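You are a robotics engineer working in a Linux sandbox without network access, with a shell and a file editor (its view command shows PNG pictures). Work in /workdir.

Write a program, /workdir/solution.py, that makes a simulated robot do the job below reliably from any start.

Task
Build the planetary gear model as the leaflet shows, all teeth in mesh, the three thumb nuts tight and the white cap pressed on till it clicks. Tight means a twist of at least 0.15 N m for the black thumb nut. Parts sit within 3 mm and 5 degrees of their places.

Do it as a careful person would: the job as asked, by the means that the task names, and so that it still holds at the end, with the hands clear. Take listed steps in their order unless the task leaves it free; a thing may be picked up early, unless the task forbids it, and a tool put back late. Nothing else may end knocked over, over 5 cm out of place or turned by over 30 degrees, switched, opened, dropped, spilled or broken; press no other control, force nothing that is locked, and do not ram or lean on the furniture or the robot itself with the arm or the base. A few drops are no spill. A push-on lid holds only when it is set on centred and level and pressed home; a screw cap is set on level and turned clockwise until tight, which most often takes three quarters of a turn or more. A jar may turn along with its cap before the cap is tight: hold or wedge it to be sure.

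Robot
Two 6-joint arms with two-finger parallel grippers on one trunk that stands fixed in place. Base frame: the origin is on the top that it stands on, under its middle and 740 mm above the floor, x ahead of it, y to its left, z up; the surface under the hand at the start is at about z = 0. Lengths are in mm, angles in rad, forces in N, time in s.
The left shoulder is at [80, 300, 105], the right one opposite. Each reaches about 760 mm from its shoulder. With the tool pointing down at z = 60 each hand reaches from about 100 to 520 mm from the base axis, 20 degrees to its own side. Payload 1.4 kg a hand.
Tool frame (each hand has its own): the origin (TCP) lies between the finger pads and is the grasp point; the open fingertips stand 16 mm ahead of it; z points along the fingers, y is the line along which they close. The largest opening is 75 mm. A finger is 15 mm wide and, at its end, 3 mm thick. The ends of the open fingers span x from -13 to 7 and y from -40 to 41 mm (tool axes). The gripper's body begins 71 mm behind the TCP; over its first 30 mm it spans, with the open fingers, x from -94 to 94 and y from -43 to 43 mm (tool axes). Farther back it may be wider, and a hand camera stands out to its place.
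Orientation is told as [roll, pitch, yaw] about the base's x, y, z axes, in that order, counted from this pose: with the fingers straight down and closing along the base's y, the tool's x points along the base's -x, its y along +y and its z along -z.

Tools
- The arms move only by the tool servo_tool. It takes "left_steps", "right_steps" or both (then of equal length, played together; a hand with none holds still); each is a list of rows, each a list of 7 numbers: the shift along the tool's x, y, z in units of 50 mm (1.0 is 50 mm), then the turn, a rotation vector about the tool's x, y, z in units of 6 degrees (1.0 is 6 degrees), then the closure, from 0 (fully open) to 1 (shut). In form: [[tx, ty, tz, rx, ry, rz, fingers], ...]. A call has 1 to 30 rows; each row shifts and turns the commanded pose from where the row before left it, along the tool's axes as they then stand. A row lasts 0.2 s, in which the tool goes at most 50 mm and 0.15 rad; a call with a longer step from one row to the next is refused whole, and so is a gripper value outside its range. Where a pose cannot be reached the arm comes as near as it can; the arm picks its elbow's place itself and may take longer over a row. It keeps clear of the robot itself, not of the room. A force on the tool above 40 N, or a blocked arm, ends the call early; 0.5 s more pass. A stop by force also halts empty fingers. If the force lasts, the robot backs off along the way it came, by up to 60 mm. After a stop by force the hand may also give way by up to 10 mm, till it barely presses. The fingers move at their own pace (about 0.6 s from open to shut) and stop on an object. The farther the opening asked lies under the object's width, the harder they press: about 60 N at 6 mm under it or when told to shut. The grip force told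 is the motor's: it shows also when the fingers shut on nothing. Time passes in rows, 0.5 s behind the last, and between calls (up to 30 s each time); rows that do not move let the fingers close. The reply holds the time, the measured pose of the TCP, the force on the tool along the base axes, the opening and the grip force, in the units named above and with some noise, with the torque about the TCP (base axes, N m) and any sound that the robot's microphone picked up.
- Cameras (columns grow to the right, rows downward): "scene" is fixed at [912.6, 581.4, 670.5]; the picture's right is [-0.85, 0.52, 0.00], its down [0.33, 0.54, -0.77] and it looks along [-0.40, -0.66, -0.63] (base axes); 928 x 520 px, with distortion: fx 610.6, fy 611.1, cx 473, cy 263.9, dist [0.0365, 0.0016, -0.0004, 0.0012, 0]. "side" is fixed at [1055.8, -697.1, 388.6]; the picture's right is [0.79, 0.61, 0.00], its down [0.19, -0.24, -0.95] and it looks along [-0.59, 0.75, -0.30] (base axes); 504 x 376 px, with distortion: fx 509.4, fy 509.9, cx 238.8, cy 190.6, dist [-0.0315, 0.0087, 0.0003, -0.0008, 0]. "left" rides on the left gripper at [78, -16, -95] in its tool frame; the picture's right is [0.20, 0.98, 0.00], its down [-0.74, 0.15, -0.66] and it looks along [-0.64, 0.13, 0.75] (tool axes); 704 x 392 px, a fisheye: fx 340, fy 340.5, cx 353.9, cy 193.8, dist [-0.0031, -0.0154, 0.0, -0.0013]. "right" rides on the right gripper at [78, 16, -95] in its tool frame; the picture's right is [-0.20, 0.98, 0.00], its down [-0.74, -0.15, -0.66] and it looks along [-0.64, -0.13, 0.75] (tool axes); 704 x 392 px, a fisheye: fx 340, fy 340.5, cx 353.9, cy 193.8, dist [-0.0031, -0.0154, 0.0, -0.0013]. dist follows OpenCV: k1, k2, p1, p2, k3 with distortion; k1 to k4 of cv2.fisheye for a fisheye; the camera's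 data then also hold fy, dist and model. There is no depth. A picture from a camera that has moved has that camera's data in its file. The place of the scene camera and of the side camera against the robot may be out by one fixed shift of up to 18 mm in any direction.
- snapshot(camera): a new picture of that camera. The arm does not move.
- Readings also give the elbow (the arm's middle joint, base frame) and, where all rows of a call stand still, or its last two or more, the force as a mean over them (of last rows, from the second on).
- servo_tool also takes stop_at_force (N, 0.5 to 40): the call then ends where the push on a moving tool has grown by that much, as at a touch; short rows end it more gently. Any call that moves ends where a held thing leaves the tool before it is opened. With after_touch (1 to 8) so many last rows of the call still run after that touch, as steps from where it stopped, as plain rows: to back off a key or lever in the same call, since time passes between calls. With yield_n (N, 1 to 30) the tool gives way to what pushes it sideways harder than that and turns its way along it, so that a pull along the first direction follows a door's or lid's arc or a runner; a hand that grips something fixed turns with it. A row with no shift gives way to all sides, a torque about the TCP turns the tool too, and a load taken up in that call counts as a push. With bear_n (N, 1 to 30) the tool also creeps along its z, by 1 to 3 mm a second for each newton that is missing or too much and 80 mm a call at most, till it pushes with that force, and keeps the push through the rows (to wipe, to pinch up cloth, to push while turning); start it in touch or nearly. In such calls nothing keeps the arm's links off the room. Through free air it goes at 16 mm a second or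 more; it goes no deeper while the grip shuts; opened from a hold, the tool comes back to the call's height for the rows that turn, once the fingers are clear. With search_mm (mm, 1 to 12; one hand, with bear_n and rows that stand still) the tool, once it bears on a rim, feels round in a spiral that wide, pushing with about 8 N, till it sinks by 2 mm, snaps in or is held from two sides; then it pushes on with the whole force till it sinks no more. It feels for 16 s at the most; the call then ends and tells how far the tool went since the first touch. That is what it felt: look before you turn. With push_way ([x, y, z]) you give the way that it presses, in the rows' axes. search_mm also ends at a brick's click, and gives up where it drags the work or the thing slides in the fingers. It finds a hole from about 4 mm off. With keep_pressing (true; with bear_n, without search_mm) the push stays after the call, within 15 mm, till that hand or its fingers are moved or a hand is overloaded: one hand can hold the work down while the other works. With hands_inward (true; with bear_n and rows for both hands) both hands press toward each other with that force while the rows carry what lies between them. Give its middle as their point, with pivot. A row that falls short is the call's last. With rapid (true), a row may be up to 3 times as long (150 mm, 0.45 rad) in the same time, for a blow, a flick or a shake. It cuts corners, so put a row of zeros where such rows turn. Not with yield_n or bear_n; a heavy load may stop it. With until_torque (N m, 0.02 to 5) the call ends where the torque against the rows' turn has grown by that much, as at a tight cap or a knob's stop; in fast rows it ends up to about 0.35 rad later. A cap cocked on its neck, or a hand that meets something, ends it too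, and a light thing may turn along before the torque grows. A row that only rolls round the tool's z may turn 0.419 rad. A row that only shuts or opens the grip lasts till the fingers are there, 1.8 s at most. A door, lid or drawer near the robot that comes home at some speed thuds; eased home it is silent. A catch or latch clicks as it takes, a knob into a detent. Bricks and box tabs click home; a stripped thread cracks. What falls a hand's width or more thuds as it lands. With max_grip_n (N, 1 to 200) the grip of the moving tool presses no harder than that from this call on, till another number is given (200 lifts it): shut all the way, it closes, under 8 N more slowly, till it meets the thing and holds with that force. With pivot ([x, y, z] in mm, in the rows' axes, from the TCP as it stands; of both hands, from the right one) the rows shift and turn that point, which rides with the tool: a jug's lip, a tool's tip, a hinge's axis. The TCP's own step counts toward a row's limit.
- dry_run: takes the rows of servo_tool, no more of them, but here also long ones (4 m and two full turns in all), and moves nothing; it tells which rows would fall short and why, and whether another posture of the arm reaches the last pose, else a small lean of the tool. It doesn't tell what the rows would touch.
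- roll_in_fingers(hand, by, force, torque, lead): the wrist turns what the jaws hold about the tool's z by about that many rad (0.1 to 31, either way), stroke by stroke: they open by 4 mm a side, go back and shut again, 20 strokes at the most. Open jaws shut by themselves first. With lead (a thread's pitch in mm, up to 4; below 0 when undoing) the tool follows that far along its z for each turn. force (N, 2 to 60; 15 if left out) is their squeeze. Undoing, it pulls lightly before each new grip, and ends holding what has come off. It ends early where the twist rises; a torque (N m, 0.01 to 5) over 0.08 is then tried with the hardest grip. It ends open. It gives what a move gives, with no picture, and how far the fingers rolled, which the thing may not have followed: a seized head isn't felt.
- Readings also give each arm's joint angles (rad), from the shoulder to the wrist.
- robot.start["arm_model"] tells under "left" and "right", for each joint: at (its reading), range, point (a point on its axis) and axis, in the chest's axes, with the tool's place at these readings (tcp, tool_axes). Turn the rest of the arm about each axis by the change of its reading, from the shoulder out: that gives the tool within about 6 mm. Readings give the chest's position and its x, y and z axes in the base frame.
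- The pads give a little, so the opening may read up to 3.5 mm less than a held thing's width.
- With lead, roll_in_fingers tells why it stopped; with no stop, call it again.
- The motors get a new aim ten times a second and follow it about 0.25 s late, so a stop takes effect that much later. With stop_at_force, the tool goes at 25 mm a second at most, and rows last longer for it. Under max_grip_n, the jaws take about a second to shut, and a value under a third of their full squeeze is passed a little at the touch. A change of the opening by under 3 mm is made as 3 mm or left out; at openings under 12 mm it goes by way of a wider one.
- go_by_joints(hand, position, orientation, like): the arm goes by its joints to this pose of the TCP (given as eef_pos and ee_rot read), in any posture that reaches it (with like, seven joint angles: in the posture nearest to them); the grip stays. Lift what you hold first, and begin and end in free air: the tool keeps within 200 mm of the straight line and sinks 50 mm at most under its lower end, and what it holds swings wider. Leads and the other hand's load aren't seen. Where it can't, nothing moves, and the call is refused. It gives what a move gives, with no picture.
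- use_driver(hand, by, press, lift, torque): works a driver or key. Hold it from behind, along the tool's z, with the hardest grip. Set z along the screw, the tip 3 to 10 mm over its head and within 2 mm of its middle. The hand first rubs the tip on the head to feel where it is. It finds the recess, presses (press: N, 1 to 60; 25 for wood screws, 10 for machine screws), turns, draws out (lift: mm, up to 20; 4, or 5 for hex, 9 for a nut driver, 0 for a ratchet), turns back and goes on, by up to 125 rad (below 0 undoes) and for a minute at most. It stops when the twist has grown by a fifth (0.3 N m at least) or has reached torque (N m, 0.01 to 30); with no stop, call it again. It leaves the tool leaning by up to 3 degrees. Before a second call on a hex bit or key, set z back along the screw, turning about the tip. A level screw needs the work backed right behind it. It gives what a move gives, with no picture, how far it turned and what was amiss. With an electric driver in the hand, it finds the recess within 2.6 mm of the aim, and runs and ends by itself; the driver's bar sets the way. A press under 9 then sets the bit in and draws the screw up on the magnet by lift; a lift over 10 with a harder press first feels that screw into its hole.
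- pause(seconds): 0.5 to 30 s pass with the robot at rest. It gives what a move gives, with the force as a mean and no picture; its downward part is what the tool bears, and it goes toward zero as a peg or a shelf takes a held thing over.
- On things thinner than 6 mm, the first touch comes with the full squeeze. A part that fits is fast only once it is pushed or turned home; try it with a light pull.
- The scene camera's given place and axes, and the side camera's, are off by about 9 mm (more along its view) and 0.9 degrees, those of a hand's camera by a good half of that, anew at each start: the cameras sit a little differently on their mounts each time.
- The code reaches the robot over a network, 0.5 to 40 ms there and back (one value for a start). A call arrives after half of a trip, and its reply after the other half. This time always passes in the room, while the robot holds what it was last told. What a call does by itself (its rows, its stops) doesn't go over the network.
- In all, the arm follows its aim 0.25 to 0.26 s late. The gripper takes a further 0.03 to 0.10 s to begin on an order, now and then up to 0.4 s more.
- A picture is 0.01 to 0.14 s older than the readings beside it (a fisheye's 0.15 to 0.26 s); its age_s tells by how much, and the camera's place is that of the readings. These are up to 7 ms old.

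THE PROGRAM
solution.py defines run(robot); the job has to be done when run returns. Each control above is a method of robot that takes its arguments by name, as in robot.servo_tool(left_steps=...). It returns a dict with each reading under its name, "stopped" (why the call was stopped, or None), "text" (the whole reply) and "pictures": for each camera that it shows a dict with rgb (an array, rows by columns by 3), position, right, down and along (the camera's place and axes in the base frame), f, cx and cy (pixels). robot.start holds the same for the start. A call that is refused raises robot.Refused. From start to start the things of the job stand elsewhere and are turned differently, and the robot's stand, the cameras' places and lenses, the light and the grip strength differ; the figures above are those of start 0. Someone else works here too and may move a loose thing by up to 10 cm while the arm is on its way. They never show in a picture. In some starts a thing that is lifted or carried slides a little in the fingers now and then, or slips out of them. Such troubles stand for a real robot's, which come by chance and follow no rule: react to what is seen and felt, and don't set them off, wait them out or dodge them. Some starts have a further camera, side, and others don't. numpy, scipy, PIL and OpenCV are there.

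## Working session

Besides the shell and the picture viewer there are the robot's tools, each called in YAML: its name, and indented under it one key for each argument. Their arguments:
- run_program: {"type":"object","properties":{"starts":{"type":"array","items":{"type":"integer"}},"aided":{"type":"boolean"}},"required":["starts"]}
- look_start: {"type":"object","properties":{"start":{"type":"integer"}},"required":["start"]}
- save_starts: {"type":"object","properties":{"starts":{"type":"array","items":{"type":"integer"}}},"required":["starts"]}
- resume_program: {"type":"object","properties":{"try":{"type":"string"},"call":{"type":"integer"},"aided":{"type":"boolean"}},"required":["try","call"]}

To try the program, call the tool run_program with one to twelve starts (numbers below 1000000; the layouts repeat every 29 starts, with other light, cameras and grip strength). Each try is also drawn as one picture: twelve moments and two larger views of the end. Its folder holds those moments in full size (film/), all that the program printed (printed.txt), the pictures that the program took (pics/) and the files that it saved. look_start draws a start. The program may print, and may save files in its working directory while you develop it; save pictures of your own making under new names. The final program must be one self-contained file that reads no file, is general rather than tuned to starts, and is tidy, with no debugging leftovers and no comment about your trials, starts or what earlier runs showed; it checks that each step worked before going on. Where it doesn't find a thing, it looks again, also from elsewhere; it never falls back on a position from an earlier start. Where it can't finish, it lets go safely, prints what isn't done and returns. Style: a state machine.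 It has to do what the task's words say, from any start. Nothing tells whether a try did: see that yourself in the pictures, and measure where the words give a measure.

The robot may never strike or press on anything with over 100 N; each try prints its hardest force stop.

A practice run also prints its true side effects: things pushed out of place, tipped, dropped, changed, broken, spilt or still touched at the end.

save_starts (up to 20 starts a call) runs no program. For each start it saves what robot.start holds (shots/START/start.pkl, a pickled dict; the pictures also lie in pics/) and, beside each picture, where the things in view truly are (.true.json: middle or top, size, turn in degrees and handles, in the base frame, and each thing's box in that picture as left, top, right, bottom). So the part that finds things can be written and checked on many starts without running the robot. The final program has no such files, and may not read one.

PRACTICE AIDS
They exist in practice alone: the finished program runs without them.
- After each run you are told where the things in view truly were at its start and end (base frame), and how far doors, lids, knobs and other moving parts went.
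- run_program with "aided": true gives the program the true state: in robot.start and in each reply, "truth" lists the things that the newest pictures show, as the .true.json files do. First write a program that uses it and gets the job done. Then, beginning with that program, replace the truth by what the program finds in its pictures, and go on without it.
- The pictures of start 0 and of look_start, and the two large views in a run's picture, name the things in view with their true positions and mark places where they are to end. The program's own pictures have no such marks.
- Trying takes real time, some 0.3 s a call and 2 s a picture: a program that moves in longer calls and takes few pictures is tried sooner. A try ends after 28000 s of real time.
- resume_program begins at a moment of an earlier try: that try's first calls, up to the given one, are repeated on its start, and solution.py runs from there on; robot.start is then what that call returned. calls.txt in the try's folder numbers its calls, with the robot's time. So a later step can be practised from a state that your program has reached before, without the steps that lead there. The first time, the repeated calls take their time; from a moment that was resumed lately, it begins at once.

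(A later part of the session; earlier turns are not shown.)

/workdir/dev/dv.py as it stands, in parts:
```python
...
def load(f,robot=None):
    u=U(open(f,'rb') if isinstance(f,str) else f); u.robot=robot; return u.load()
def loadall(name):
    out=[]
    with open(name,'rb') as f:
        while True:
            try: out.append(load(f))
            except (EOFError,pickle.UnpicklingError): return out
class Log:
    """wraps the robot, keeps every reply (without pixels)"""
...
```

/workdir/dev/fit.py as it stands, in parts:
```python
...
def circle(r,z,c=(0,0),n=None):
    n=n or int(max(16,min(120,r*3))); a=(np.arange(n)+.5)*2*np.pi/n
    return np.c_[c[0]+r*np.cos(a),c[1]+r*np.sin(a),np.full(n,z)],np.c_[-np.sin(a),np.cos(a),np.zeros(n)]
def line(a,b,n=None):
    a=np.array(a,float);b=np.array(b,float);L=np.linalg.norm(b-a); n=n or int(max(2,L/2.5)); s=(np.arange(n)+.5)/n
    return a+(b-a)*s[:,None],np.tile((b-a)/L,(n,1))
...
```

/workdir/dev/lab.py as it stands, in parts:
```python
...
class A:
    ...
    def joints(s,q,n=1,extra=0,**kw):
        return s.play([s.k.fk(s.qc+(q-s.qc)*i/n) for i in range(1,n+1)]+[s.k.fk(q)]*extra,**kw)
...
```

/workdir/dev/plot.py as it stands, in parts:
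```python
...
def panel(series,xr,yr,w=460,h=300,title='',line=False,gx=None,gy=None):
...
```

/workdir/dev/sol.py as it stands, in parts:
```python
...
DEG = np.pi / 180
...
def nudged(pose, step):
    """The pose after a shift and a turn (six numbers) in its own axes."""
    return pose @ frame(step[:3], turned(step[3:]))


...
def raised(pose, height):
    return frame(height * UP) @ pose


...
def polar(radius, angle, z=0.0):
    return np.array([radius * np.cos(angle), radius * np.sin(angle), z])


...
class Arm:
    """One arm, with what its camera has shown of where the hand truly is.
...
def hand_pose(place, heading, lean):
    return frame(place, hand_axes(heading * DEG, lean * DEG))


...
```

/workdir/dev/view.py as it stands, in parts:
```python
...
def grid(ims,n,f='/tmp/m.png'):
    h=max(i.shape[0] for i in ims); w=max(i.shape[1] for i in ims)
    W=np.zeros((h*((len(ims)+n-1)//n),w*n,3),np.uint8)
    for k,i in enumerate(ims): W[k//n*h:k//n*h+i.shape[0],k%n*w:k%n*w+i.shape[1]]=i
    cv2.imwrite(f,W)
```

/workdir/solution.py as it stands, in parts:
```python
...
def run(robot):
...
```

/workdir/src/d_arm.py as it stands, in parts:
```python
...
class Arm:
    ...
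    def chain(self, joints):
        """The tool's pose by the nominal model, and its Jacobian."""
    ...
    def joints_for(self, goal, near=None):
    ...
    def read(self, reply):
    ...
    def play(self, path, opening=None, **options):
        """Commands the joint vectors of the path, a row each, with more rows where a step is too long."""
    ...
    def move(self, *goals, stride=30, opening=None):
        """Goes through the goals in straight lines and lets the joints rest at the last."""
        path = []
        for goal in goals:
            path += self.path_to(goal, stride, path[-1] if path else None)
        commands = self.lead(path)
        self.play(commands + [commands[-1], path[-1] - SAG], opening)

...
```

```bash
cd /workdir/dev; cat plot.py view.py; cat > pul.py <<'EOF'
from dv import *
import pickle
S=pickle.load(open('/workdir/shots/0/start.pkl','rb'))
def cmds(run,side):
    L=loadall(run+'/log.pkl')
    class R: start=dict(S)
    st=pickle.load(open('/workdir/shots/%d/start.pkl'%(int(run.split('start')[-1])%29),'rb')); R.start=st
    a=Arm(R,side); T=a.chain(a.aim)[0]; q=a.aim.copy()
    for n,name,kw,o in L:
        if name=='snapshot': continue
        C=[]; q0=a.joints.copy(); c0=q.copy()
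        for r in kw.get(side+'_steps',[]):
            T=nudged(T,np.r_[np.array(r[:3])*50,np.array(r[3:6])*6*DEG]); q=a.joints_for(T,q); C.append(q)
        a.read(o)
        if o['stopped'] and C: q=a.joints.copy(); T=a.chain(q)[0]
        yield n,name,kw,q0,c0,np.array(C),a.joints.copy(),o
if __name__=='__main__':
    im=np.full((6*200,6*260,3),255,'u1')
    for k,(s,side) in enumerate([(s,h) for s in(2,5,7) for h in('left','right')]):
        D=[(n,C[0]-q0,C[1]-q0,q-q0) for n,name,kw,q0,c0,C,q,o in cmds('/workdir/runs/016_start%d'%s,side) if len(C)==2 and kw.get('rapid')]
        for j in range(6):
            ox,oy=j*260+130,k*200+100
            cv2.line(im,(ox-125,oy),(ox+125,oy),(200,200,200)); cv2.line(im,(ox,oy-95),(ox,oy+95),(200,200,200))
            for x in range(-80,81,20): cv2.line(im,(ox+int(x*1.4),oy-3),(ox+int(x*1.4),oy+3),(150,150,150))
            for y in range(-20,21,10): cv2.line(im,(ox-3,oy+y*4),(ox+3,oy+y*4),(150,150,150))
            for i,(n,p,r,m) in enumerate(D): cv2.circle(im,(ox+int(p[j]*1400),oy-int(np.clip(m[j]*4000,-95,95))),2,(255,0,0) if i<len(D)/2 else (0,0,255),-1)
    cv2.imwrite('/tmp/m.png',im)
EOF
python pul.py
```

```text
import cv2,numpy as np
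def panel(series,xr,yr,w=460,h=300,title='',line=False,gx=None,gy=None):
    im=np.full((h,w,3),255,'u1'); f=lambda x,y:(int((x-xr[0])/(xr[1]-xr[0])*(w-1)),int((1-(y-yr[0])/(yr[1]-yr[0]))*(h-1)))
    def ticks(r,g):
        g=g or 10**np.floor(np.log10((r[1]-r[0])/3)); return np.arange(np.ceil(r[0]/g)*g,r[1],g)
    for x in ticks(xr,gx): cv2.line(im,f(x,yr[0]),f(x,yr[1]),(220,)*3); cv2.putText(im,'%g'%round(x,4),(f(x,0)[0],h-2),0,.3,(0,0,0))
    for y in ticks(yr,gy): cv2.line(im,f(xr[0],y),f(xr[1],y),(220,)*3); cv2.putText(im,'%g'%round(y,4),(0,f(0,y)[1]),0,.3,(0,0,0))
    C=[(200,0,0),(0,0,220),(0,150,0),(0,150,200),(180,0,180),(0,0,0),(150,150,0)]
    for i,(X,Y) in enumerate(series):
        P=[f(x,y) for x,y in zip(X,Y)]
        for p in P: cv2.circle(im,p,2,C[i%7],-1)
        if line: cv2.polylines(im,[np.array(P)],False,C[i%7])
    cv2.putText(im,title,(30,14),0,.5,(0,0,0)); cv2.rectangle(im,(0,0),(w-1,h-1),(0,0,0)); return im
import cv2, numpy as np
def crop(im,c,r,s,flip=True):
    if isinstance(im,str): im=cv2.imread(im)
    rx,ry=(r,r) if np.isscalar(r) else r
    M=np.array([[s,0,(rx-c[0])*s],[0,s,(ry-c[1])*s]],float)
    o=cv2.warpAffine(im,M,(int(2*rx*s),int(2*ry*s)),flags=cv2.INTER_CUBIC)
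    return o[::-1,::-1].copy() if flip else o
def grid(ims,n,f='/tmp/m.png'):
    h=max(i.shape[0] for i in ims); w=max(i.shape[1] for i in ims)
    W=np.zeros((h*((len(ims)+n-1)//n),w*n,3),np.uint8)
    for k,i in enumerate(ims): W[k//n*h:k//n*h+i.shape[0],k%n*w:k%n*w+i.shape[1]]=i
    cv2.imwrite(f,W)
```

View /tmp/m.png

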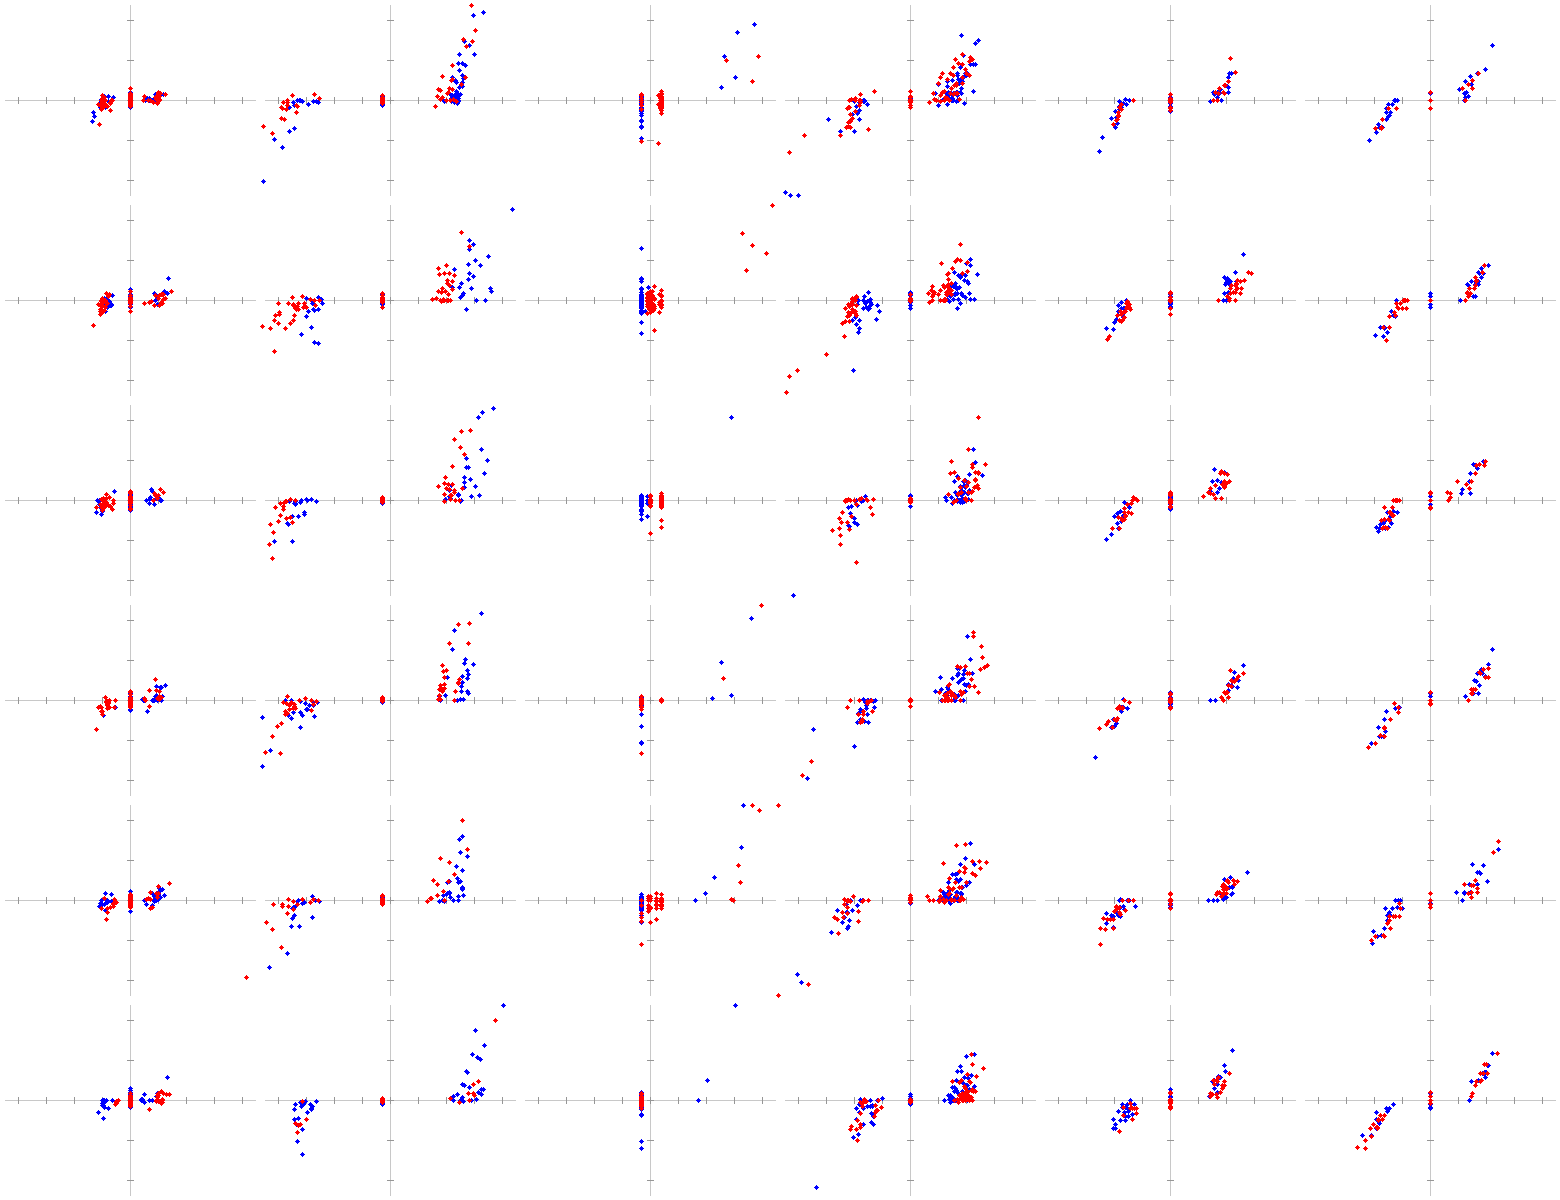

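```bash
cd /workdir/dev; cat > drift.py <<'EOF'
from pul import *
from plot import panel
from view import grid
ims=[]
for s,side in [(s,h) for s in(2,5,7) for h in('left','right')]:
    class R: start=pickle.load(open('/workdir/shots/%d/start.pkl'%s,'rb'))
    a=Arm(R,side); N=[];E=[];last=None
    for n,name,kw,q0,c0,C,q,o in cmds('/workdir/runs/016_start%d'%s,side):
        if not(len(C) or (name=='pause' and last==n-1)): continue
        if len(C): last=n
        c=C[-1] if len(C) else c0
        J=a.chain(q)[1].copy(); J[:3]/=1000
        tau=J.T@np.r_[o[side+'_force'],o[side+'_moment']]
        N.append(n);E.append((-tau/STIFFNESS-(c-q))*1000)
    E=np.array(E); N=np.array(N)-N[0]
    ims.append(panel([(N,E[:,j]) for j in range(6)],(0,260),(-45,45),520,330,'%d %s'%(s,side),gy=10,gx=50))
grid(ims,3)
EOF
python drift.py
```

```text
(no output)
```

View /tmp/m.png

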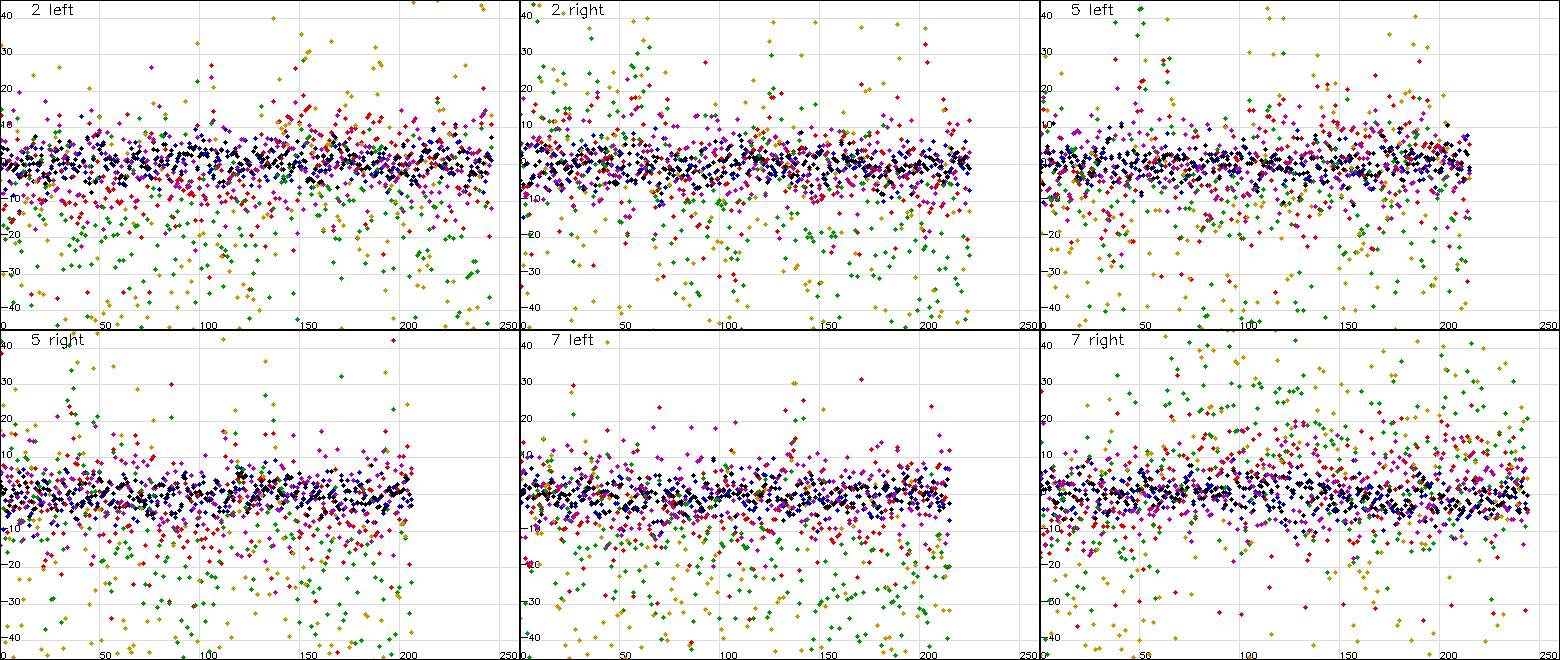

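```bash
cd /workdir/dev; cat > drift.py <<'EOF'
from pul import *
I=lambda v:' '.join('%4.0f'%(x*1000) for x in v)
for s,side in [(2,'right'),(7,'right')]:
    class R: start=pickle.load(open('/workdir/shots/%d/start.pkl'%s,'rb'))
    a=Arm(R,side); last=None
    for n,name,kw,q0,c0,C,q,o in cmds('/workdir/runs/016_start%d'%s,side):
        if len(C): last=n
        if not(name=='pause' and last==n-1) and not (len(C)>3 and n%3==0): continue
        c=C[-1] if len(C) else c0
        J=a.chain(q)[1].copy(); J[:3]/=1000
        w=np.r_[o[side+'_force'],o[side+'_moment']]; tau=J.T@w
        print(n,name[:5],'lag',I(c-q),'| from w',I(-tau/STIFFNESS),'| w',w,'| pred',np.linalg.solve(J.T,-STIFFNESS*(c-q)))
EOF
python drift.py | cut -c1-190
```

```text
264 pause lag    1   -5   -9    3    4   -0 | from w   -1   -3    1    7    3   -0 | w [ 0.8  -0.1  -0.4   0.02  0.02  0.01] | pred [-2.7   0.59 -2.12 -0.16 -0.84  0.02]
270 servo lag   -4  -12  -10    1    9   -2 | from w   -1    0   15   43    3   -1 | w [ 3.9  -0.8  -0.3   0.03  0.05  0.  ] | pred [-0.78  0.68 -2.44 -0.06 -0.41  0.01]
278 pause lag    0   -6   -7   -0   -4    0 | from w    4   -6  -13  -28   -8   -0 | w [-2.4   0.1  -0.7  -0.02 -0.04 -0.03] | pred [-1.27  0.34 -1.53 -0.14 -0.39 -0.01]
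285 servo lag   -1   28   -4   -3   -1    0 | from w    7    1  -12  -40  -12    4 | w [-3.5  -0.1   0.6   0.02  0.06  0.01] | pred [-10.03   2.59   0.38  -0.59  -2.25   0.02]
297 pause lag    1   -6   -6   -2    1    4 | from w   -0    3    8   18   -1   -1 | w [ 1.5  -0.3   0.4  -0.01  0.03 -0.02] | pred [-0.69 -0.02 -1.25 -0.03 -0.2   0.06]
303 servo lag    6   13   -2    1    1    5 | from w    6   -2  -12  -37  -14    8 | w [-3.4  -0.1   0.   -0.04  0.    0.04] | pred [-6.13  0.44 -0.7  -0.21 -1.48  0.11]
317 pause lag    0   -5   -8   -1   -1    0 | from w    4  -12  -17  -32   -7    2 | w [-2.5   0.   -1.5   0.   -0.03  0.  ] | pred [-2.11  0.47 -1.69 -0.15 -0.59 -0.  ]
321 servo lag    0  -11    3    3    0    3 | from w   -6   -0    8   29    8    2 | w [ 2.5   0.2  -0.1  -0.06 -0.01  0.03] | pred [ 5.35 -1.33  0.87  0.29  1.24  0.03]
325 pause lag   -1   -7   -5   -2   -3    0 | from w   -3  -21  -32  -56    7   -3 | w [-3.9   1.3  -2.6   0.02 -0.02 -0.01] | pred [ 0.04  0.16 -1.   -0.07 -0.01 -0.02]
342 servo lag   -5    8   -7    2   -4    0 | from w   -5   -9  -26  -60    5   -5 | w [-4.9   2.1  -1.1  -0.08 -0.09 -0.06] | pred [-5.24  2.06 -1.32 -0.51 -1.35 -0.05]
345 pause lag   -1   -5   -7   -0   -2   -0 | from w   -0  -11  -14  -23    1    0 | w [-1.6   0.4  -1.4   0.   -0.02  0.01] | pred [-1.37  0.46 -1.53 -0.15 -0.42 -0.01]
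348 servo lag   -0   30   -6   -1    0   -0 | from w   -5   -1  -15  -45   10    1 | w [-3.6   1.6   0.3  -0.01  0.02  0.04] | pred [-11.33   2.8   -0.08  -0.65  -2.62   0.04]
353 pause lag    1  -11   -3   -4    0   -0 | from w    4   -9  -21  -46   -8    5 | w [-3.8   0.4  -0.9  -0.02 -0.02  0.03] | pred [ 2.1  -0.67 -0.69  0.16  0.53 -0.  ]
357 servo lag   -3    7    9   -8    2   -3 | from w   -6   -4  -16  -45   14   -3 | w [-3.5   1.6  -0.2   0.04  0.    0.02] | pred [ 2.82 -0.15  2.72  0.18  0.99 -0.04]
368 pause lag    1   -6   -2   -1    1   -0 | from w   -3   -4    0    7    4   -4 | w [ 1.    0.3  -0.6  -0.01  0.03 -0.04] | pred [ 0.72 -0.31 -0.55  0.07  0.15  0.01]
378 servo lag    6  -12    4    7    7   -1 | from w    6   -7   -1   13  -13   -1 | w [ 1.   -1.   -1.1  -0.02 -0.06 -0.05] | pred [ 5.39 -2.22  0.62  0.52  1.16  0.07]
389 pause lag   -2   -2   -2    3   -2   -4 | from w    3    3   13   33   -6    4 | w [ 2.7  -1.1   0.2  -0.01  0.04  0.03] | pred [-0.41  0.54 -0.65 -0.12 -0.2  -0.07]
405 servo lag    3  -10   -6    8   14    5 | from w    6  -18  -24  -40   -9    6 | w [-3.   -0.3  -2.7   0.01 -0.07  0.05] | pred [ 0.11 -0.72 -1.92  0.18 -0.28  0.16]
414 pause lag    0   -8    3   -3    1    0 | from w    3  -16  -27  -52   -4    1 | w [-4.1   0.5  -2.    0.   -0.06  0.  ] | pred [ 4.07 -0.92  0.75  0.25  1.07  0.  ]
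417 servo lag    1   17    6   -4    2   -1 | from w    4   -1  -25  -73  -12    2 | w [-6.3   0.8   0.5  -0.04  0.02 -0.03] | pred [-2.41  0.44  1.99 -0.04 -0.36  0.  ]
426 pause lag   -0   -7    5   -6    0   -0 | from w    3   -9  -20  -46   -5   -0 | w [-3.7   0.5  -0.9   0.01 -0.02 -0.02] | pred [ 5.03 -1.22  1.37  0.34  1.4   0.  ]
438 servo lag   -4   -2   20  -12    3   -0 | from w   -1    8   11   17   -0   -2 | w [ 1.2  -0.1   1.1  -0.02  0.02 -0.03] | pred [11.12 -2.11  5.3   0.71  3.19 -0.  ]
445 pause lag    0   -5    5    1   -0    0 | from w    5   -1   -1   -0   -8   -2 | w [-0.2  -0.5  -0.2   0.01 -0.03 -0.05] | pred [ 4.19 -1.05  0.95  0.25  1.02 -0.  ]
450 servo lag    0   22   10   -2   -0    0 | from w    4    4  -14  -52  -10    0 | w [-4.6   0.7   1.1  -0.03  0.03 -0.04] | pred [-2.47  0.59  2.63 -0.09 -0.36 -0.  ]
457 pause lag    1   -6    9   -0    1    0 | from w   -2  -12  -28  -64    3    1 | w [-5.1   1.4  -1.2  -0.02 -0.03  0.02] | pred [ 6.08 -1.45  1.72  0.37  1.54  0.01]
459 servo lag    1   19   10   -2   -0    0 | from w    1    7   -9  -42   -1   -1 | w [-3.9   0.7   1.5   0.02  0.01 -0.01] | pred [-1.4   0.22  2.57 -0.02 -0.12  0.  ]
469 pause lag    0   -6   10   -0   -1    0 | from w   -1   -6  -25  -64    1    0 | w [-5.4   1.3  -0.4  -0.01 -0.04  0.  ] | pred [ 6.04 -1.3   1.71  0.33  1.53 -0.03]
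219 servo lag   -5    7   -1   -4   -1   -6 | from w   -9   -4   -7  -13   18   -5 | w [-0.5   1.4  -0.5   0.02  0.02  0.  ] | pred [-1.95  1.39  0.29 -0.22 -0.37 -0.11]
227 pause lag   -0   -6   -6   -0    1   -0 | from w    3   -4   -5   -8   -4   -0 | w [-0.5  -0.3  -0.4   0.03  0.03 -0.01] | pred [-0.51  0.17 -1.3  -0.04 -0.21  0.01]
237 servo lag   -2   -3  -12   17   -7   -7 | from w   -1  -10   -7   -2   -1   -1 | w [ 0.2   0.1  -1.5  -0.04 -0.03 -0.03] | pred [-5.21  2.02 -4.45 -0.65 -1.87 -0.15]
253 pause lag    1   -6   -6   -1    0   -0 | from w    2   -5    3   17   -2    0 | w [ 1.8  -0.7  -0.8   0.03  0.05  0.  ] | pred [-0.61  0.05 -1.28 -0.04 -0.22  0.  ]
255 servo lag   -0   29   -8    2   -2   -0 | from w    0   -2  -20  -59   -1    0 | w [-5.    1.2   0.3   0.    0.01  0.  ] | pred [-12.8    3.29  -1.04  -0.81  -3.09  -0.02]
261 pause lag    0   -6   -6   -1   -0    2 | from w    0   -3    0    6   -1   -1 | w [ 0.7  -0.2  -0.5   0.    0.01 -0.01] | pred [-0.82  0.12 -1.34 -0.07 -0.27  0.03]
267 servo lag   -0   29   -9    2    0   -0 | from w    6    0  -13  -38  -11    1 | w [-3.4   0.    0.4   0.01  0.01 -0.02] | pred [-12.21   2.86  -0.62  -0.69  -2.94   0.01]
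283 pause lag    0   -6   -8    1    0    0 | from w   -0   16   30   60   -0   -1 | w [ 4.8  -1.1   1.9   0.01  0.09 -0.01] | pred [-1.74  0.39 -1.79 -0.13 -0.56  0.01]
285 servo lag   -2   29   -9    2   -2    0 | from w    1    2  -11  -38    0   -1 | w [-3.2   0.7   0.7   0.03  0.03 -0.01] | pred [-13.31   3.48  -1.22  -0.85  -3.23   0.  ]
300 pause lag   -0   -6   -7    0    0   -0 | from w    0   11   27   63   -0    1 | w [ 5.   -1.4   1.1   0.01  0.02  0.01] | pred [-1.57  0.44 -1.67 -0.13 -0.49  0.  ]
309 servo lag    3  -12   -6   -2    3    3 | from w   -0   -3   -5  -10    3    4 | w [-0.7   0.1  -0.3   0.02  0.    0.06] | pred [ 0.76 -0.83 -1.42  0.16  0.13  0.08]
316 pause lag    0   -6   -7   -2   -0    0 | from w    5   -1   10   34   -9    3 | w [ 2.9  -1.4  -0.5   0.    0.02  0.01] | pred [-1.07  0.26 -1.4  -0.07 -0.31 -0.  ]
318 servo lag   -2   29   -9    2   -1    0 | from w   -9   -4  -25  -69   16   -3 | w [-5.5   2.5   0.1   0.    0.    0.01] | pred [-12.82   3.35  -0.96  -0.8   -3.1   -0.01]
327 pause lag    0   -6   -7   -1   -1    0 | from w    1   11   23   49   -1    3 | w [ 4.   -1.1   1.3   0.02  0.08  0.03] | pred [-1.15  0.28 -1.49 -0.09 -0.36 -0.01]
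333 servo lag   -3   23   -8   17   -3   -0 | from w   -2    6   -3  -21    2    1 | w [-2.1   0.8   0.7  -0.03 -0.02  0.01] | pred [-13.79   3.82  -5.    -1.06  -3.9   -0.03]
349 pause lag    1   -6   -7   -0    0    0 | from w  -10   14   26   51   19   -6 | w [4.3  0.3  1.7  0.03 0.06 0.  ] | pred [-1.32  0.24 -1.53 -0.08 -0.42  0.  ]
351 servo lag   -7   25  -12   20    2   -9 | from w   -9    7    7   10   16   -6 | w [ 0.6   1.1   0.9  -0.01 -0.04 -0.02] | pred [-18.52   5.71  -7.53  -1.4   -5.29  -0.16]
357 pause lag   -0   -7   -7   -0   -2   -1 | from w    5    2   12   34   -9    2 | w [ 2.8  -1.3   0.    0.    0.02 -0.01] | pred [-1.12  0.38 -1.66 -0.12 -0.37 -0.02]
369 servo lag   -1   30  -10    3    0   -0 | from w   -1   -1  -18  -57    3    0 | w [-4.7   1.3   0.5   0.01  0.04  0.01] | pred [-15.23   3.8   -1.96  -0.92  -3.75  -0.02]
380 pause lag    1   -6   -8   -1    1    0 | from w   -4   -5  -11  -26    3   -0 | w [-1.8   1.   -0.5  -0.05  0.04 -0.01] | pred [-1.53  0.26 -1.64 -0.08 -0.46  0.01]
387 servo lag   -3  -20   -3    2   -4   -4 | from w   -4    3   21   61    4   -2 | w [ 5.5  -0.7  -0.1  -0.03  0.06 -0.02] | pred [ 4.82 -0.54 -1.3   0.11  0.99 -0.1 ]
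394 pause lag   -0   -6   -7    1    0   -0 | from w   -5   14   24   47    9   -3 | w [ 3.8  -0.2   1.7   0.01  0.05 -0.01] | pred [-1.61  0.4  -1.7  -0.13 -0.52  0.01]
411 servo lag   -2  -13   -4    2   -2   -2 | from w    1    3   10   25   -5    0 | w [ 2.1  -0.6   0.2  -0.03  0.03 -0.02] | pred [ 1.99 -0.07 -1.42  0.    0.32 -0.05]
414 pause lag    0   -6   -6   -1   -0    4 | from w   -1  -11  -20  -39   -3    2 | w [-2.9   0.8  -1.3  -0.07 -0.01  0.  ] | pred [-0.84  0.07 -1.35 -0.07 -0.28  0.04]
423 servo lag    0   28   -7    2    0    0 | from w   -2   -2  -19  -53    7   -4 | w [-4.4   1.3   0.2   0.05 -0.01 -0.02] | pred [-11.66   2.61  -0.53  -0.63  -2.78   0.05]
439 pause lag   -1   -6   -7    1   -0    0 | from w    1    6   17   41   -5    1 | w [ 3.5  -1.    0.6  -0.02  0.08 -0.01] | pred [-1.6   0.53 -1.69 -0.15 -0.52 -0.01]
444 servo lag   -0   29   -7    1   -0    0 | from w   -3   -4  -22  -61    5   -4 | w [-5.    1.7   0.    0.   -0.01 -0.03] | pred [-12.86   3.41  -1.01  -0.81  -3.1   -0.04]
456 pause lag    0   -6   -7   -0    0   -0 | from w   -3   -3   -3   -3    7   -4 | w [ 0.1   0.4  -0.4   0.04  0.02 -0.02] | pred [-1.12  0.23 -1.49 -0.08 -0.37 -0.  ]
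```

```bash
cd /workdir; cat > solution.py <<'EOF'
import sys; sys.path.insert(0,'/workdir/dev')
from dv import *
I=lambda v:' '.join('%3.0f'%(x*1000) for x in v)
def run(robot):
    r=Log(robot); a=Arm(r,'left'); s=1
    G=hand_pose((560,s*420,90),s*14,28); a.move(hand_pose((480,s*400,130),s*15,20),G); q=a.joints_for(G); a.play([q])
    def dry():
        print({k:v for k,v in robot.dry_run(left_steps=[[0,0,0,0,0,0,0]]).items() if k!='pictures'})
        T=a.chain(a.aim)[0]; w=T[:3,:3].T@polar(100,14*DEG)/50
        print(robot.dry_run(left_steps=[[*map(float,w),0,0,0,0]])['text'])
    def centre(tag):
        out=[]
        for rep in range(2):
          for sg in(1,-1):
            d=sg*np.array([.04,-.1,.12,.1,.08,.08]); a.play([q-d]); a.play(list(np.linspace(q-d,q,8)[1:])+[q]); out.append(a.joints-q)
        print(tag,'centre',I(np.mean(out,0)),'half',I((out[0]-out[1])/2),'|',I((out[2]-out[3])/2))
    dry(); centre('start'); e=np.eye(6)
    for k in range(4): a.play([q+e[1]*.055,q]*15,rapid=True)
    centre('60 shoulder+ pulses, rapid')
    for k in range(4): a.play([q+e[3]*.04,q]*15,rapid=True)
    centre('60 wrist pulses')
    for k in range(40): a.play([q+e[1]*.055,q],rapid=True)
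    centre('40 calls shoulder')
    for k in range(40): a.play([q+e[3]*.04*(-1)**k,q],rapid=True)
    centre('40 calls wrist')
    for k in range(15): a.play(list(np.linspace(q,a.joints_for(raised(G,40)),3))); a.play(list(np.linspace(a.aim,q,8)))
    centre('15 up and down'); dry()
    T=a.chain(q)[0]; rpy=Rotation.from_matrix(T[:3,:3]@np.diag([-1.,1,-1])).as_euler('xyz')
    o=r.go_by_joints(hand='left',position=T[:3,3].tolist(),orientation=rpy.tolist()); print(o['text']); a.read(o); print(I(a.joints-q))
    centre('synced'); dry()
    print(' '*1500)
EOF
```

```text
(no output)
```

run_program:
  starts: [2]

```text
start 2: the program ran to its end; ended at 268 s after 183 calls; force stops 0; side effects: none; picture: runs/017_start2/film.png
truly, at the start (base frame, mm): sealed bearing middle [555.0, 125.0, 13.0], turned 90.0 degrees; sealed bearing middle [555.0, -240.0, 13.0], turned 90.0 degrees; sealed bearing middle [555.0, -300.0, 13.0], turned 90.0 degrees; sealed bearing middle [555.0, -360.0, 13.0], turned 90.0 degrees; sun gear middle [375.0, 135.0, 39.0], turned 90.0 degrees; planet gear middle [370.0, -170.0, 18.0], turned 90.0 degrees; planet gear middle [455.0, -170.0, 18.0], turned 90.0 degrees; planet gear middle [540.0, -170.0, 18.0], turned 90.0 degrees; ring gear middle [415.0, -312.0, 19.0], turned 90.0 degrees; planet carrier middle [394.0, 275.0, 20.0], turned 90.0 degrees; hand wheel middle [470.0, 140.0, 16.0], turned 90.0 degrees; black thumb nut middle [555.0, 195.0, 16.0], turned 90.0 degrees; black thumb nut middle [555.0, 255.0, 16.0], turned 90.0 degrees; black thumb nut middle [555.0, 315.0, 16.0], turned 90.0 degrees; shaft cap middle [495.0, 235.0, 16.0], turned 90.0 degrees; gear model base middle [460.0, -20.0, 34.0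], turned 90.0 degrees
truly, at the end (base frame, mm): sealed bearing middle [555.0, 125.0, 13.0], turned 90.0 degrees; sealed bearing middle [555.0, -240.0, 13.0], turned 90.0 degrees; sealed bearing middle [555.0, -300.0, 13.0], turned 90.0 degrees; sealed bearing middle [555.0, -360.0, 13.0], turned 90.0 degrees; sun gear middle [375.0, 135.0, 39.0], turned 90.0 degrees; planet gear middle [370.0, -170.0, 18.0], turned 90.0 degrees; planet gear middle [455.0, -170.0, 18.0], turned 90.0 degrees; planet gear middle [540.0, -170.0, 18.0], turned 90.0 degrees; ring gear middle [415.0, -312.0, 19.0], turned 90.0 degrees; planet carrier middle [394.0, 275.0, 20.0], turned 90.0 degrees; hand wheel middle [470.0, 140.0, 16.0], turned 90.0 degrees; black thumb nut middle [555.0, 195.0, 16.0], turned 90.0 degrees; black thumb nut middle [555.0, 255.0, 16.0], turned 90.0 degrees; black thumb nut middle [555.0, 315.0, 16.0], turned 90.0 degrees; shaft cap middle [495.0, 235.0, 16.0], turned 90.0 degrees; gear model base middle [460.0, -20.0, 34.0], turned 90.0 degrees
 -0.04, 0.08]
left_gripper_width: 74.9
left_gripper_force: 0.0
left_joint angles: [-0.227, 0.667, 0.0, 1.08, 0.895, 1.592, 0.024]
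left_elbow: [239.1, 340.8, 312.0]
right_eef_pos: [398.7, -292.3, 126.2]
right_ee_rot: [0.021, 0.03, -0.007]
right_force: [-0.4, 0.0, 0.6]
right_moment: [-0.02, 0.0, 0.02]
right_gripper_width: 74.9
right_gripper_force: 0.1
right_joint angles: [0.01, 0.466, 0.0, 1.25, 1.456, 1.55, 0.017]
right_elbow: [199.0, -297.9, 340.9]
chest position: [0.1, -0.1, 104.9]
chest axes: [[1.0, 0.0, 0.0], [0.0, 1.0, 0.0], [0.0, 0.0, 1.0]]
  8 -25  18  -4  17  16
synced centre  -0   5   5   1   1  -0 half  -9  30 -17 -23 -20 -12 |  -9  30 -14 -22 -21 -15
{'stopped': None, 'text': 'every row is in reach', 'every row is in reach': ''}
left hand would fall short: row 1 (row 1: the arm can't take that pose from this posture; short by 52.0 mm and 0.0 rad; no clear posture reaches the last pose from here; it does with the tool turned by [0.401, -0.279, 0.175] rad about the base axes)
```

```bash
cd /workdir; grep -v '^ *$' runs/017_start2/printed.txt | cut -c1-420
```

```text
{'stopped': None, 'text': 'every row is in reach', 'every row is in reach': ''}
left hand would fall short: row 1 (row 1: the arm can't take that pose from this posture; short by 53.0 mm and 0.0 rad; no clear posture reaches the last pose from here; it does with the tool turned by [0.401, -0.279, 0.175] rad about the base axes)
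start centre   0   5   5   0   1   1 half  -9  31 -15 -24 -20 -12 |  -9  34 -24 -19 -19 -10
60 shoulder+ pulses, rapid centre   1  -6  10   7   1   3 half  -9  30 -14 -20 -19 -13 |  -9  33 -22 -15 -21 -14
60 wrist pulses centre   1 -30  55 -18   0   3 half -11  32 -16 -23 -22 -14 |  -8  29 -14 -21 -21 -13
40 calls shoulder centre   2 -37  59 -11   1   3 half  -9  30 -14 -22 -19 -15 | -10  33 -22 -20 -22 -11
40 calls wrist centre   4 -53  88 -27   4   6 half  -9  29 -14 -25 -18 -11 | -10  31 -14 -22 -20 -14
15 up and down centre   2 -56  99 -32  -0   4 half -10  29 -12 -27 -22 -13 |  -9  30 -16 -23 -17 -12
{'stopped': None, 'text': 'every row is in reach', 'every row is in reach': ''}
left hand would fall short: row 1 (row 1: the arm can't take that pose from this posture; short by 41.0 mm and 0.0 rad; no clear posture reaches the last pose from here; it does with the tool turned by [0.07, -0.262, 0.0] rad about the base axes)
time_s: 255.6
left_eef_pos: [557.7, 417.4, 96.6]
left_ee_rot: [0.009, -0.499, 0.253]
left_force: [-9.9, -3.7, -2.6]
left_moment: [0.04, -0.04, 0.08]
left_gripper_width: 74.9
left_gripper_force: 0.0
left_joint angles: [-0.227, 0.667, 0.0, 1.08, 0.895, 1.592, 0.024]
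left_elbow: [239.1, 340.8, 312.0]
right_eef_pos: [398.7, -292.3, 126.2]
right_ee_rot: [0.021, 0.03, -0.007]
right_force: [-0.4, 0.0, 0.6]
right_moment: [-0.02, 0.0, 0.02]
right_gripper_width: 74.9
right_gripper_force: 0.1
right_joint angles: [0.01, 0.466, 0.0, 1.25, 1.456, 1.55, 0.017]
right_elbow: [199.0, -297.9, 340.9]
chest position: [0.1, -0.1, 104.9]
chest axes: [[1.0, 0.0, 0.0], [0.0, 1.0, 0.0], [0.0, 0.0, 1.0]]
  8 -25  18  -4  17  16
synced centre  -0   5   5   1   1  -0 half  -9  30 -17 -23 -20 -12 |  -9  30 -14 -22 -21 -15
{'stopped': None, 'text': 'every row is in reach', 'every row is in reach': ''}
left hand would fall short: row 1 (row 1: the arm can't take that pose from this posture; short by 52.0 mm and 0.0 rad; no clear posture reaches the last pose from here; it does with the tool turned by [0.401, -0.279, 0.175] rad about the base axes)
```

```bash
cd /workdir/dev; cat > drift.py <<'EOF'
from pul import *
I=lambda v:' '.join('%4.0f'%(x*1000) for x in v)
class R: start=pickle.load(open('/workdir/shots/2/start.pkl','rb'))
L=loadall('/workdir/runs/017_start2/log.pkl'); a=Arm(R,'left'); T0=a.chain(a.aim)[0]
marks=[10,22,34,82,130,168]
print([ (n,len(kw.get('left_steps',[]))) for n,name,kw,o in L][:24])
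def replay(f,name):
    T=T0.copy(); U=T0.copy(); q=a.aim.copy(); out=[]
    for n,nm,kw,o in L:
        for r in kw.get('left_steps',[]):
            s=np.r_[np.array(r[:3])*50,np.array(r[3:6])*6*DEG]; T=nudged(T,s); U=f(U,s)
        if n in marks: q=a.joints_for(T,q); out.append(I((a.joints_for(U,q)-q)[1:4]))
    print('%-14s'%name,' |'.join(out))
for dt in(.01,.05,.1,.2,.25,.5):
    for dr in(1e-6,1e-3):
        replay(lambda U,s:nudged(U,np.r_[np.round(s[:3]/dt)*dt,np.round(s[3:]/dr)*dr]),'round %g %g'%(dt,dr))
for k in(2,4,10,):
    def f(U,s):
        for _ in range(k): U=nudged(U,s/k)
        return U
    try: replay(f,'sub %d'%k)
    except Exception as e: print(e)
print('seen          ',' |'.join(['   0    0    0',' -11    5    7',' -35   50  -18',' -42   54  -11',' -58   83  -27',' -61   94  -32']))
print([r for n,nm,kw,o in L if n in(11,23) for r in np.array(kw['left_steps'][:2])*[50,50,50,105,105,105,1]])
EOF
python drift.py; cat /workdir/runs/017_start2/calls.txt | head -3
```

```text
[(1, 11), (2, 1), (3, 2), (4, 8), (5, 2), (6, 8), (7, 2), (8, 8), (9, 2), (10, 8), (11, 30), (12, 30), (13, 30), (14, 30), (15, 2), (16, 8), (17, 2), (18, 8), (19, 2), (20, 8), (21, 2), (22, 8), (23, 30), (24, 30)]
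round 0.01 1e-06   -0    0   -0 |   2   -4    2 |   3   -4    1 |   4   -7    3 |   4   -6    2 |   4   -6    2
round 0.01 0.001   -1    1   -1 |   2   -3    1 |   2   -2    0 |   3   -5    1 |   3   -5    1 |   3   -4    0
round 0.05 1e-06   -0    0    0 |  19  -28    9 |  26  -46   20 |  39  -66   27 |  44  -78   34 |  48  -86   38
round 0.05 0.001   -1    1   -1 |  18  -27    8 |  25  -45   19 |  38  -64   25 |  42  -76   33 |  46  -84   37
round 0.1 1e-06   -2    3   -1 | -12    7    5 | -36   51  -16 | -43   55  -12 | -59   85  -26 | -65  102  -37
round 0.1 0.001   -2    4   -2 | -12    8    4 | -37   53  -17 | -44   57  -13 | -60   86  -27 | -66  103  -38
round 0.2 1e-06    1   -2    1 | -32   51  -19 | -51   87  -36 | -71  119  -48 | -82  140  -58 | -80  137  -57
round 0.2 0.001    0   -1   -0 | -33   53  -21 | -52   88  -37 | -72  120  -49 | -83  141  -59 | -82  139  -58
round 0.25 1e-06   -1   -6    6 |  12  -40   28 |  58 -167  109 |  70 -198  128 | 112 -306  194 | 114 -314  200
round 0.25 0.001   -1   -5    5 |  12  -39   27 |  57 -165  107 |  69 -196  126 | 110 -303  192 | 112 -311  198
round 0.5 1e-06   14   -8   -6 |  90 -215  124 |  62 -173  111 | 136 -352  216 | 117 -318  201 | 183 -469  286
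round 0.5 0.001   13   -7   -7 |  89 -213  123 |  61 -171  110 | 135 -349  214 | 115 -315  199 | 180 -465  284
sub 2            -0  -25   25 |-205  275  -70 |-215  232  -16 |-337  384  -47 |-342  348   -6 |-338  329   10
sub 4            -0  -38   38 |-298  384  -86 |-313  318   -5 |-487  513  -26 |-492  454   38 |-485  425   60
sub 10            0  -46   46 |-352  444  -92 |-369  362    7 |-573  576   -2 |-577  502   76 |-568  466  102
seen              0    0    0 | -11    5    7 | -35   50  -18 | -42   54  -11 | -58   83  -27 | -61   94  -32
[array([14.12,  0.01, 23.23, -0.45, 55.14,  0.24,  0.  ]), array([-12.83,  -0.  , -23.97,   0.45, -55.14,  -0.24,   0.  ]), array([ 9.57,  0.09, -1.95, -0.33, 40.11,  0.18,  0.  ]), array([ -9.64,  -0.09,   1.57,   0.33, -40.11,  -0.18,   0.  ])]
1 2.8 s servo_tool
2 3.5 s servo_tool
3 3.6 s dry_run
```

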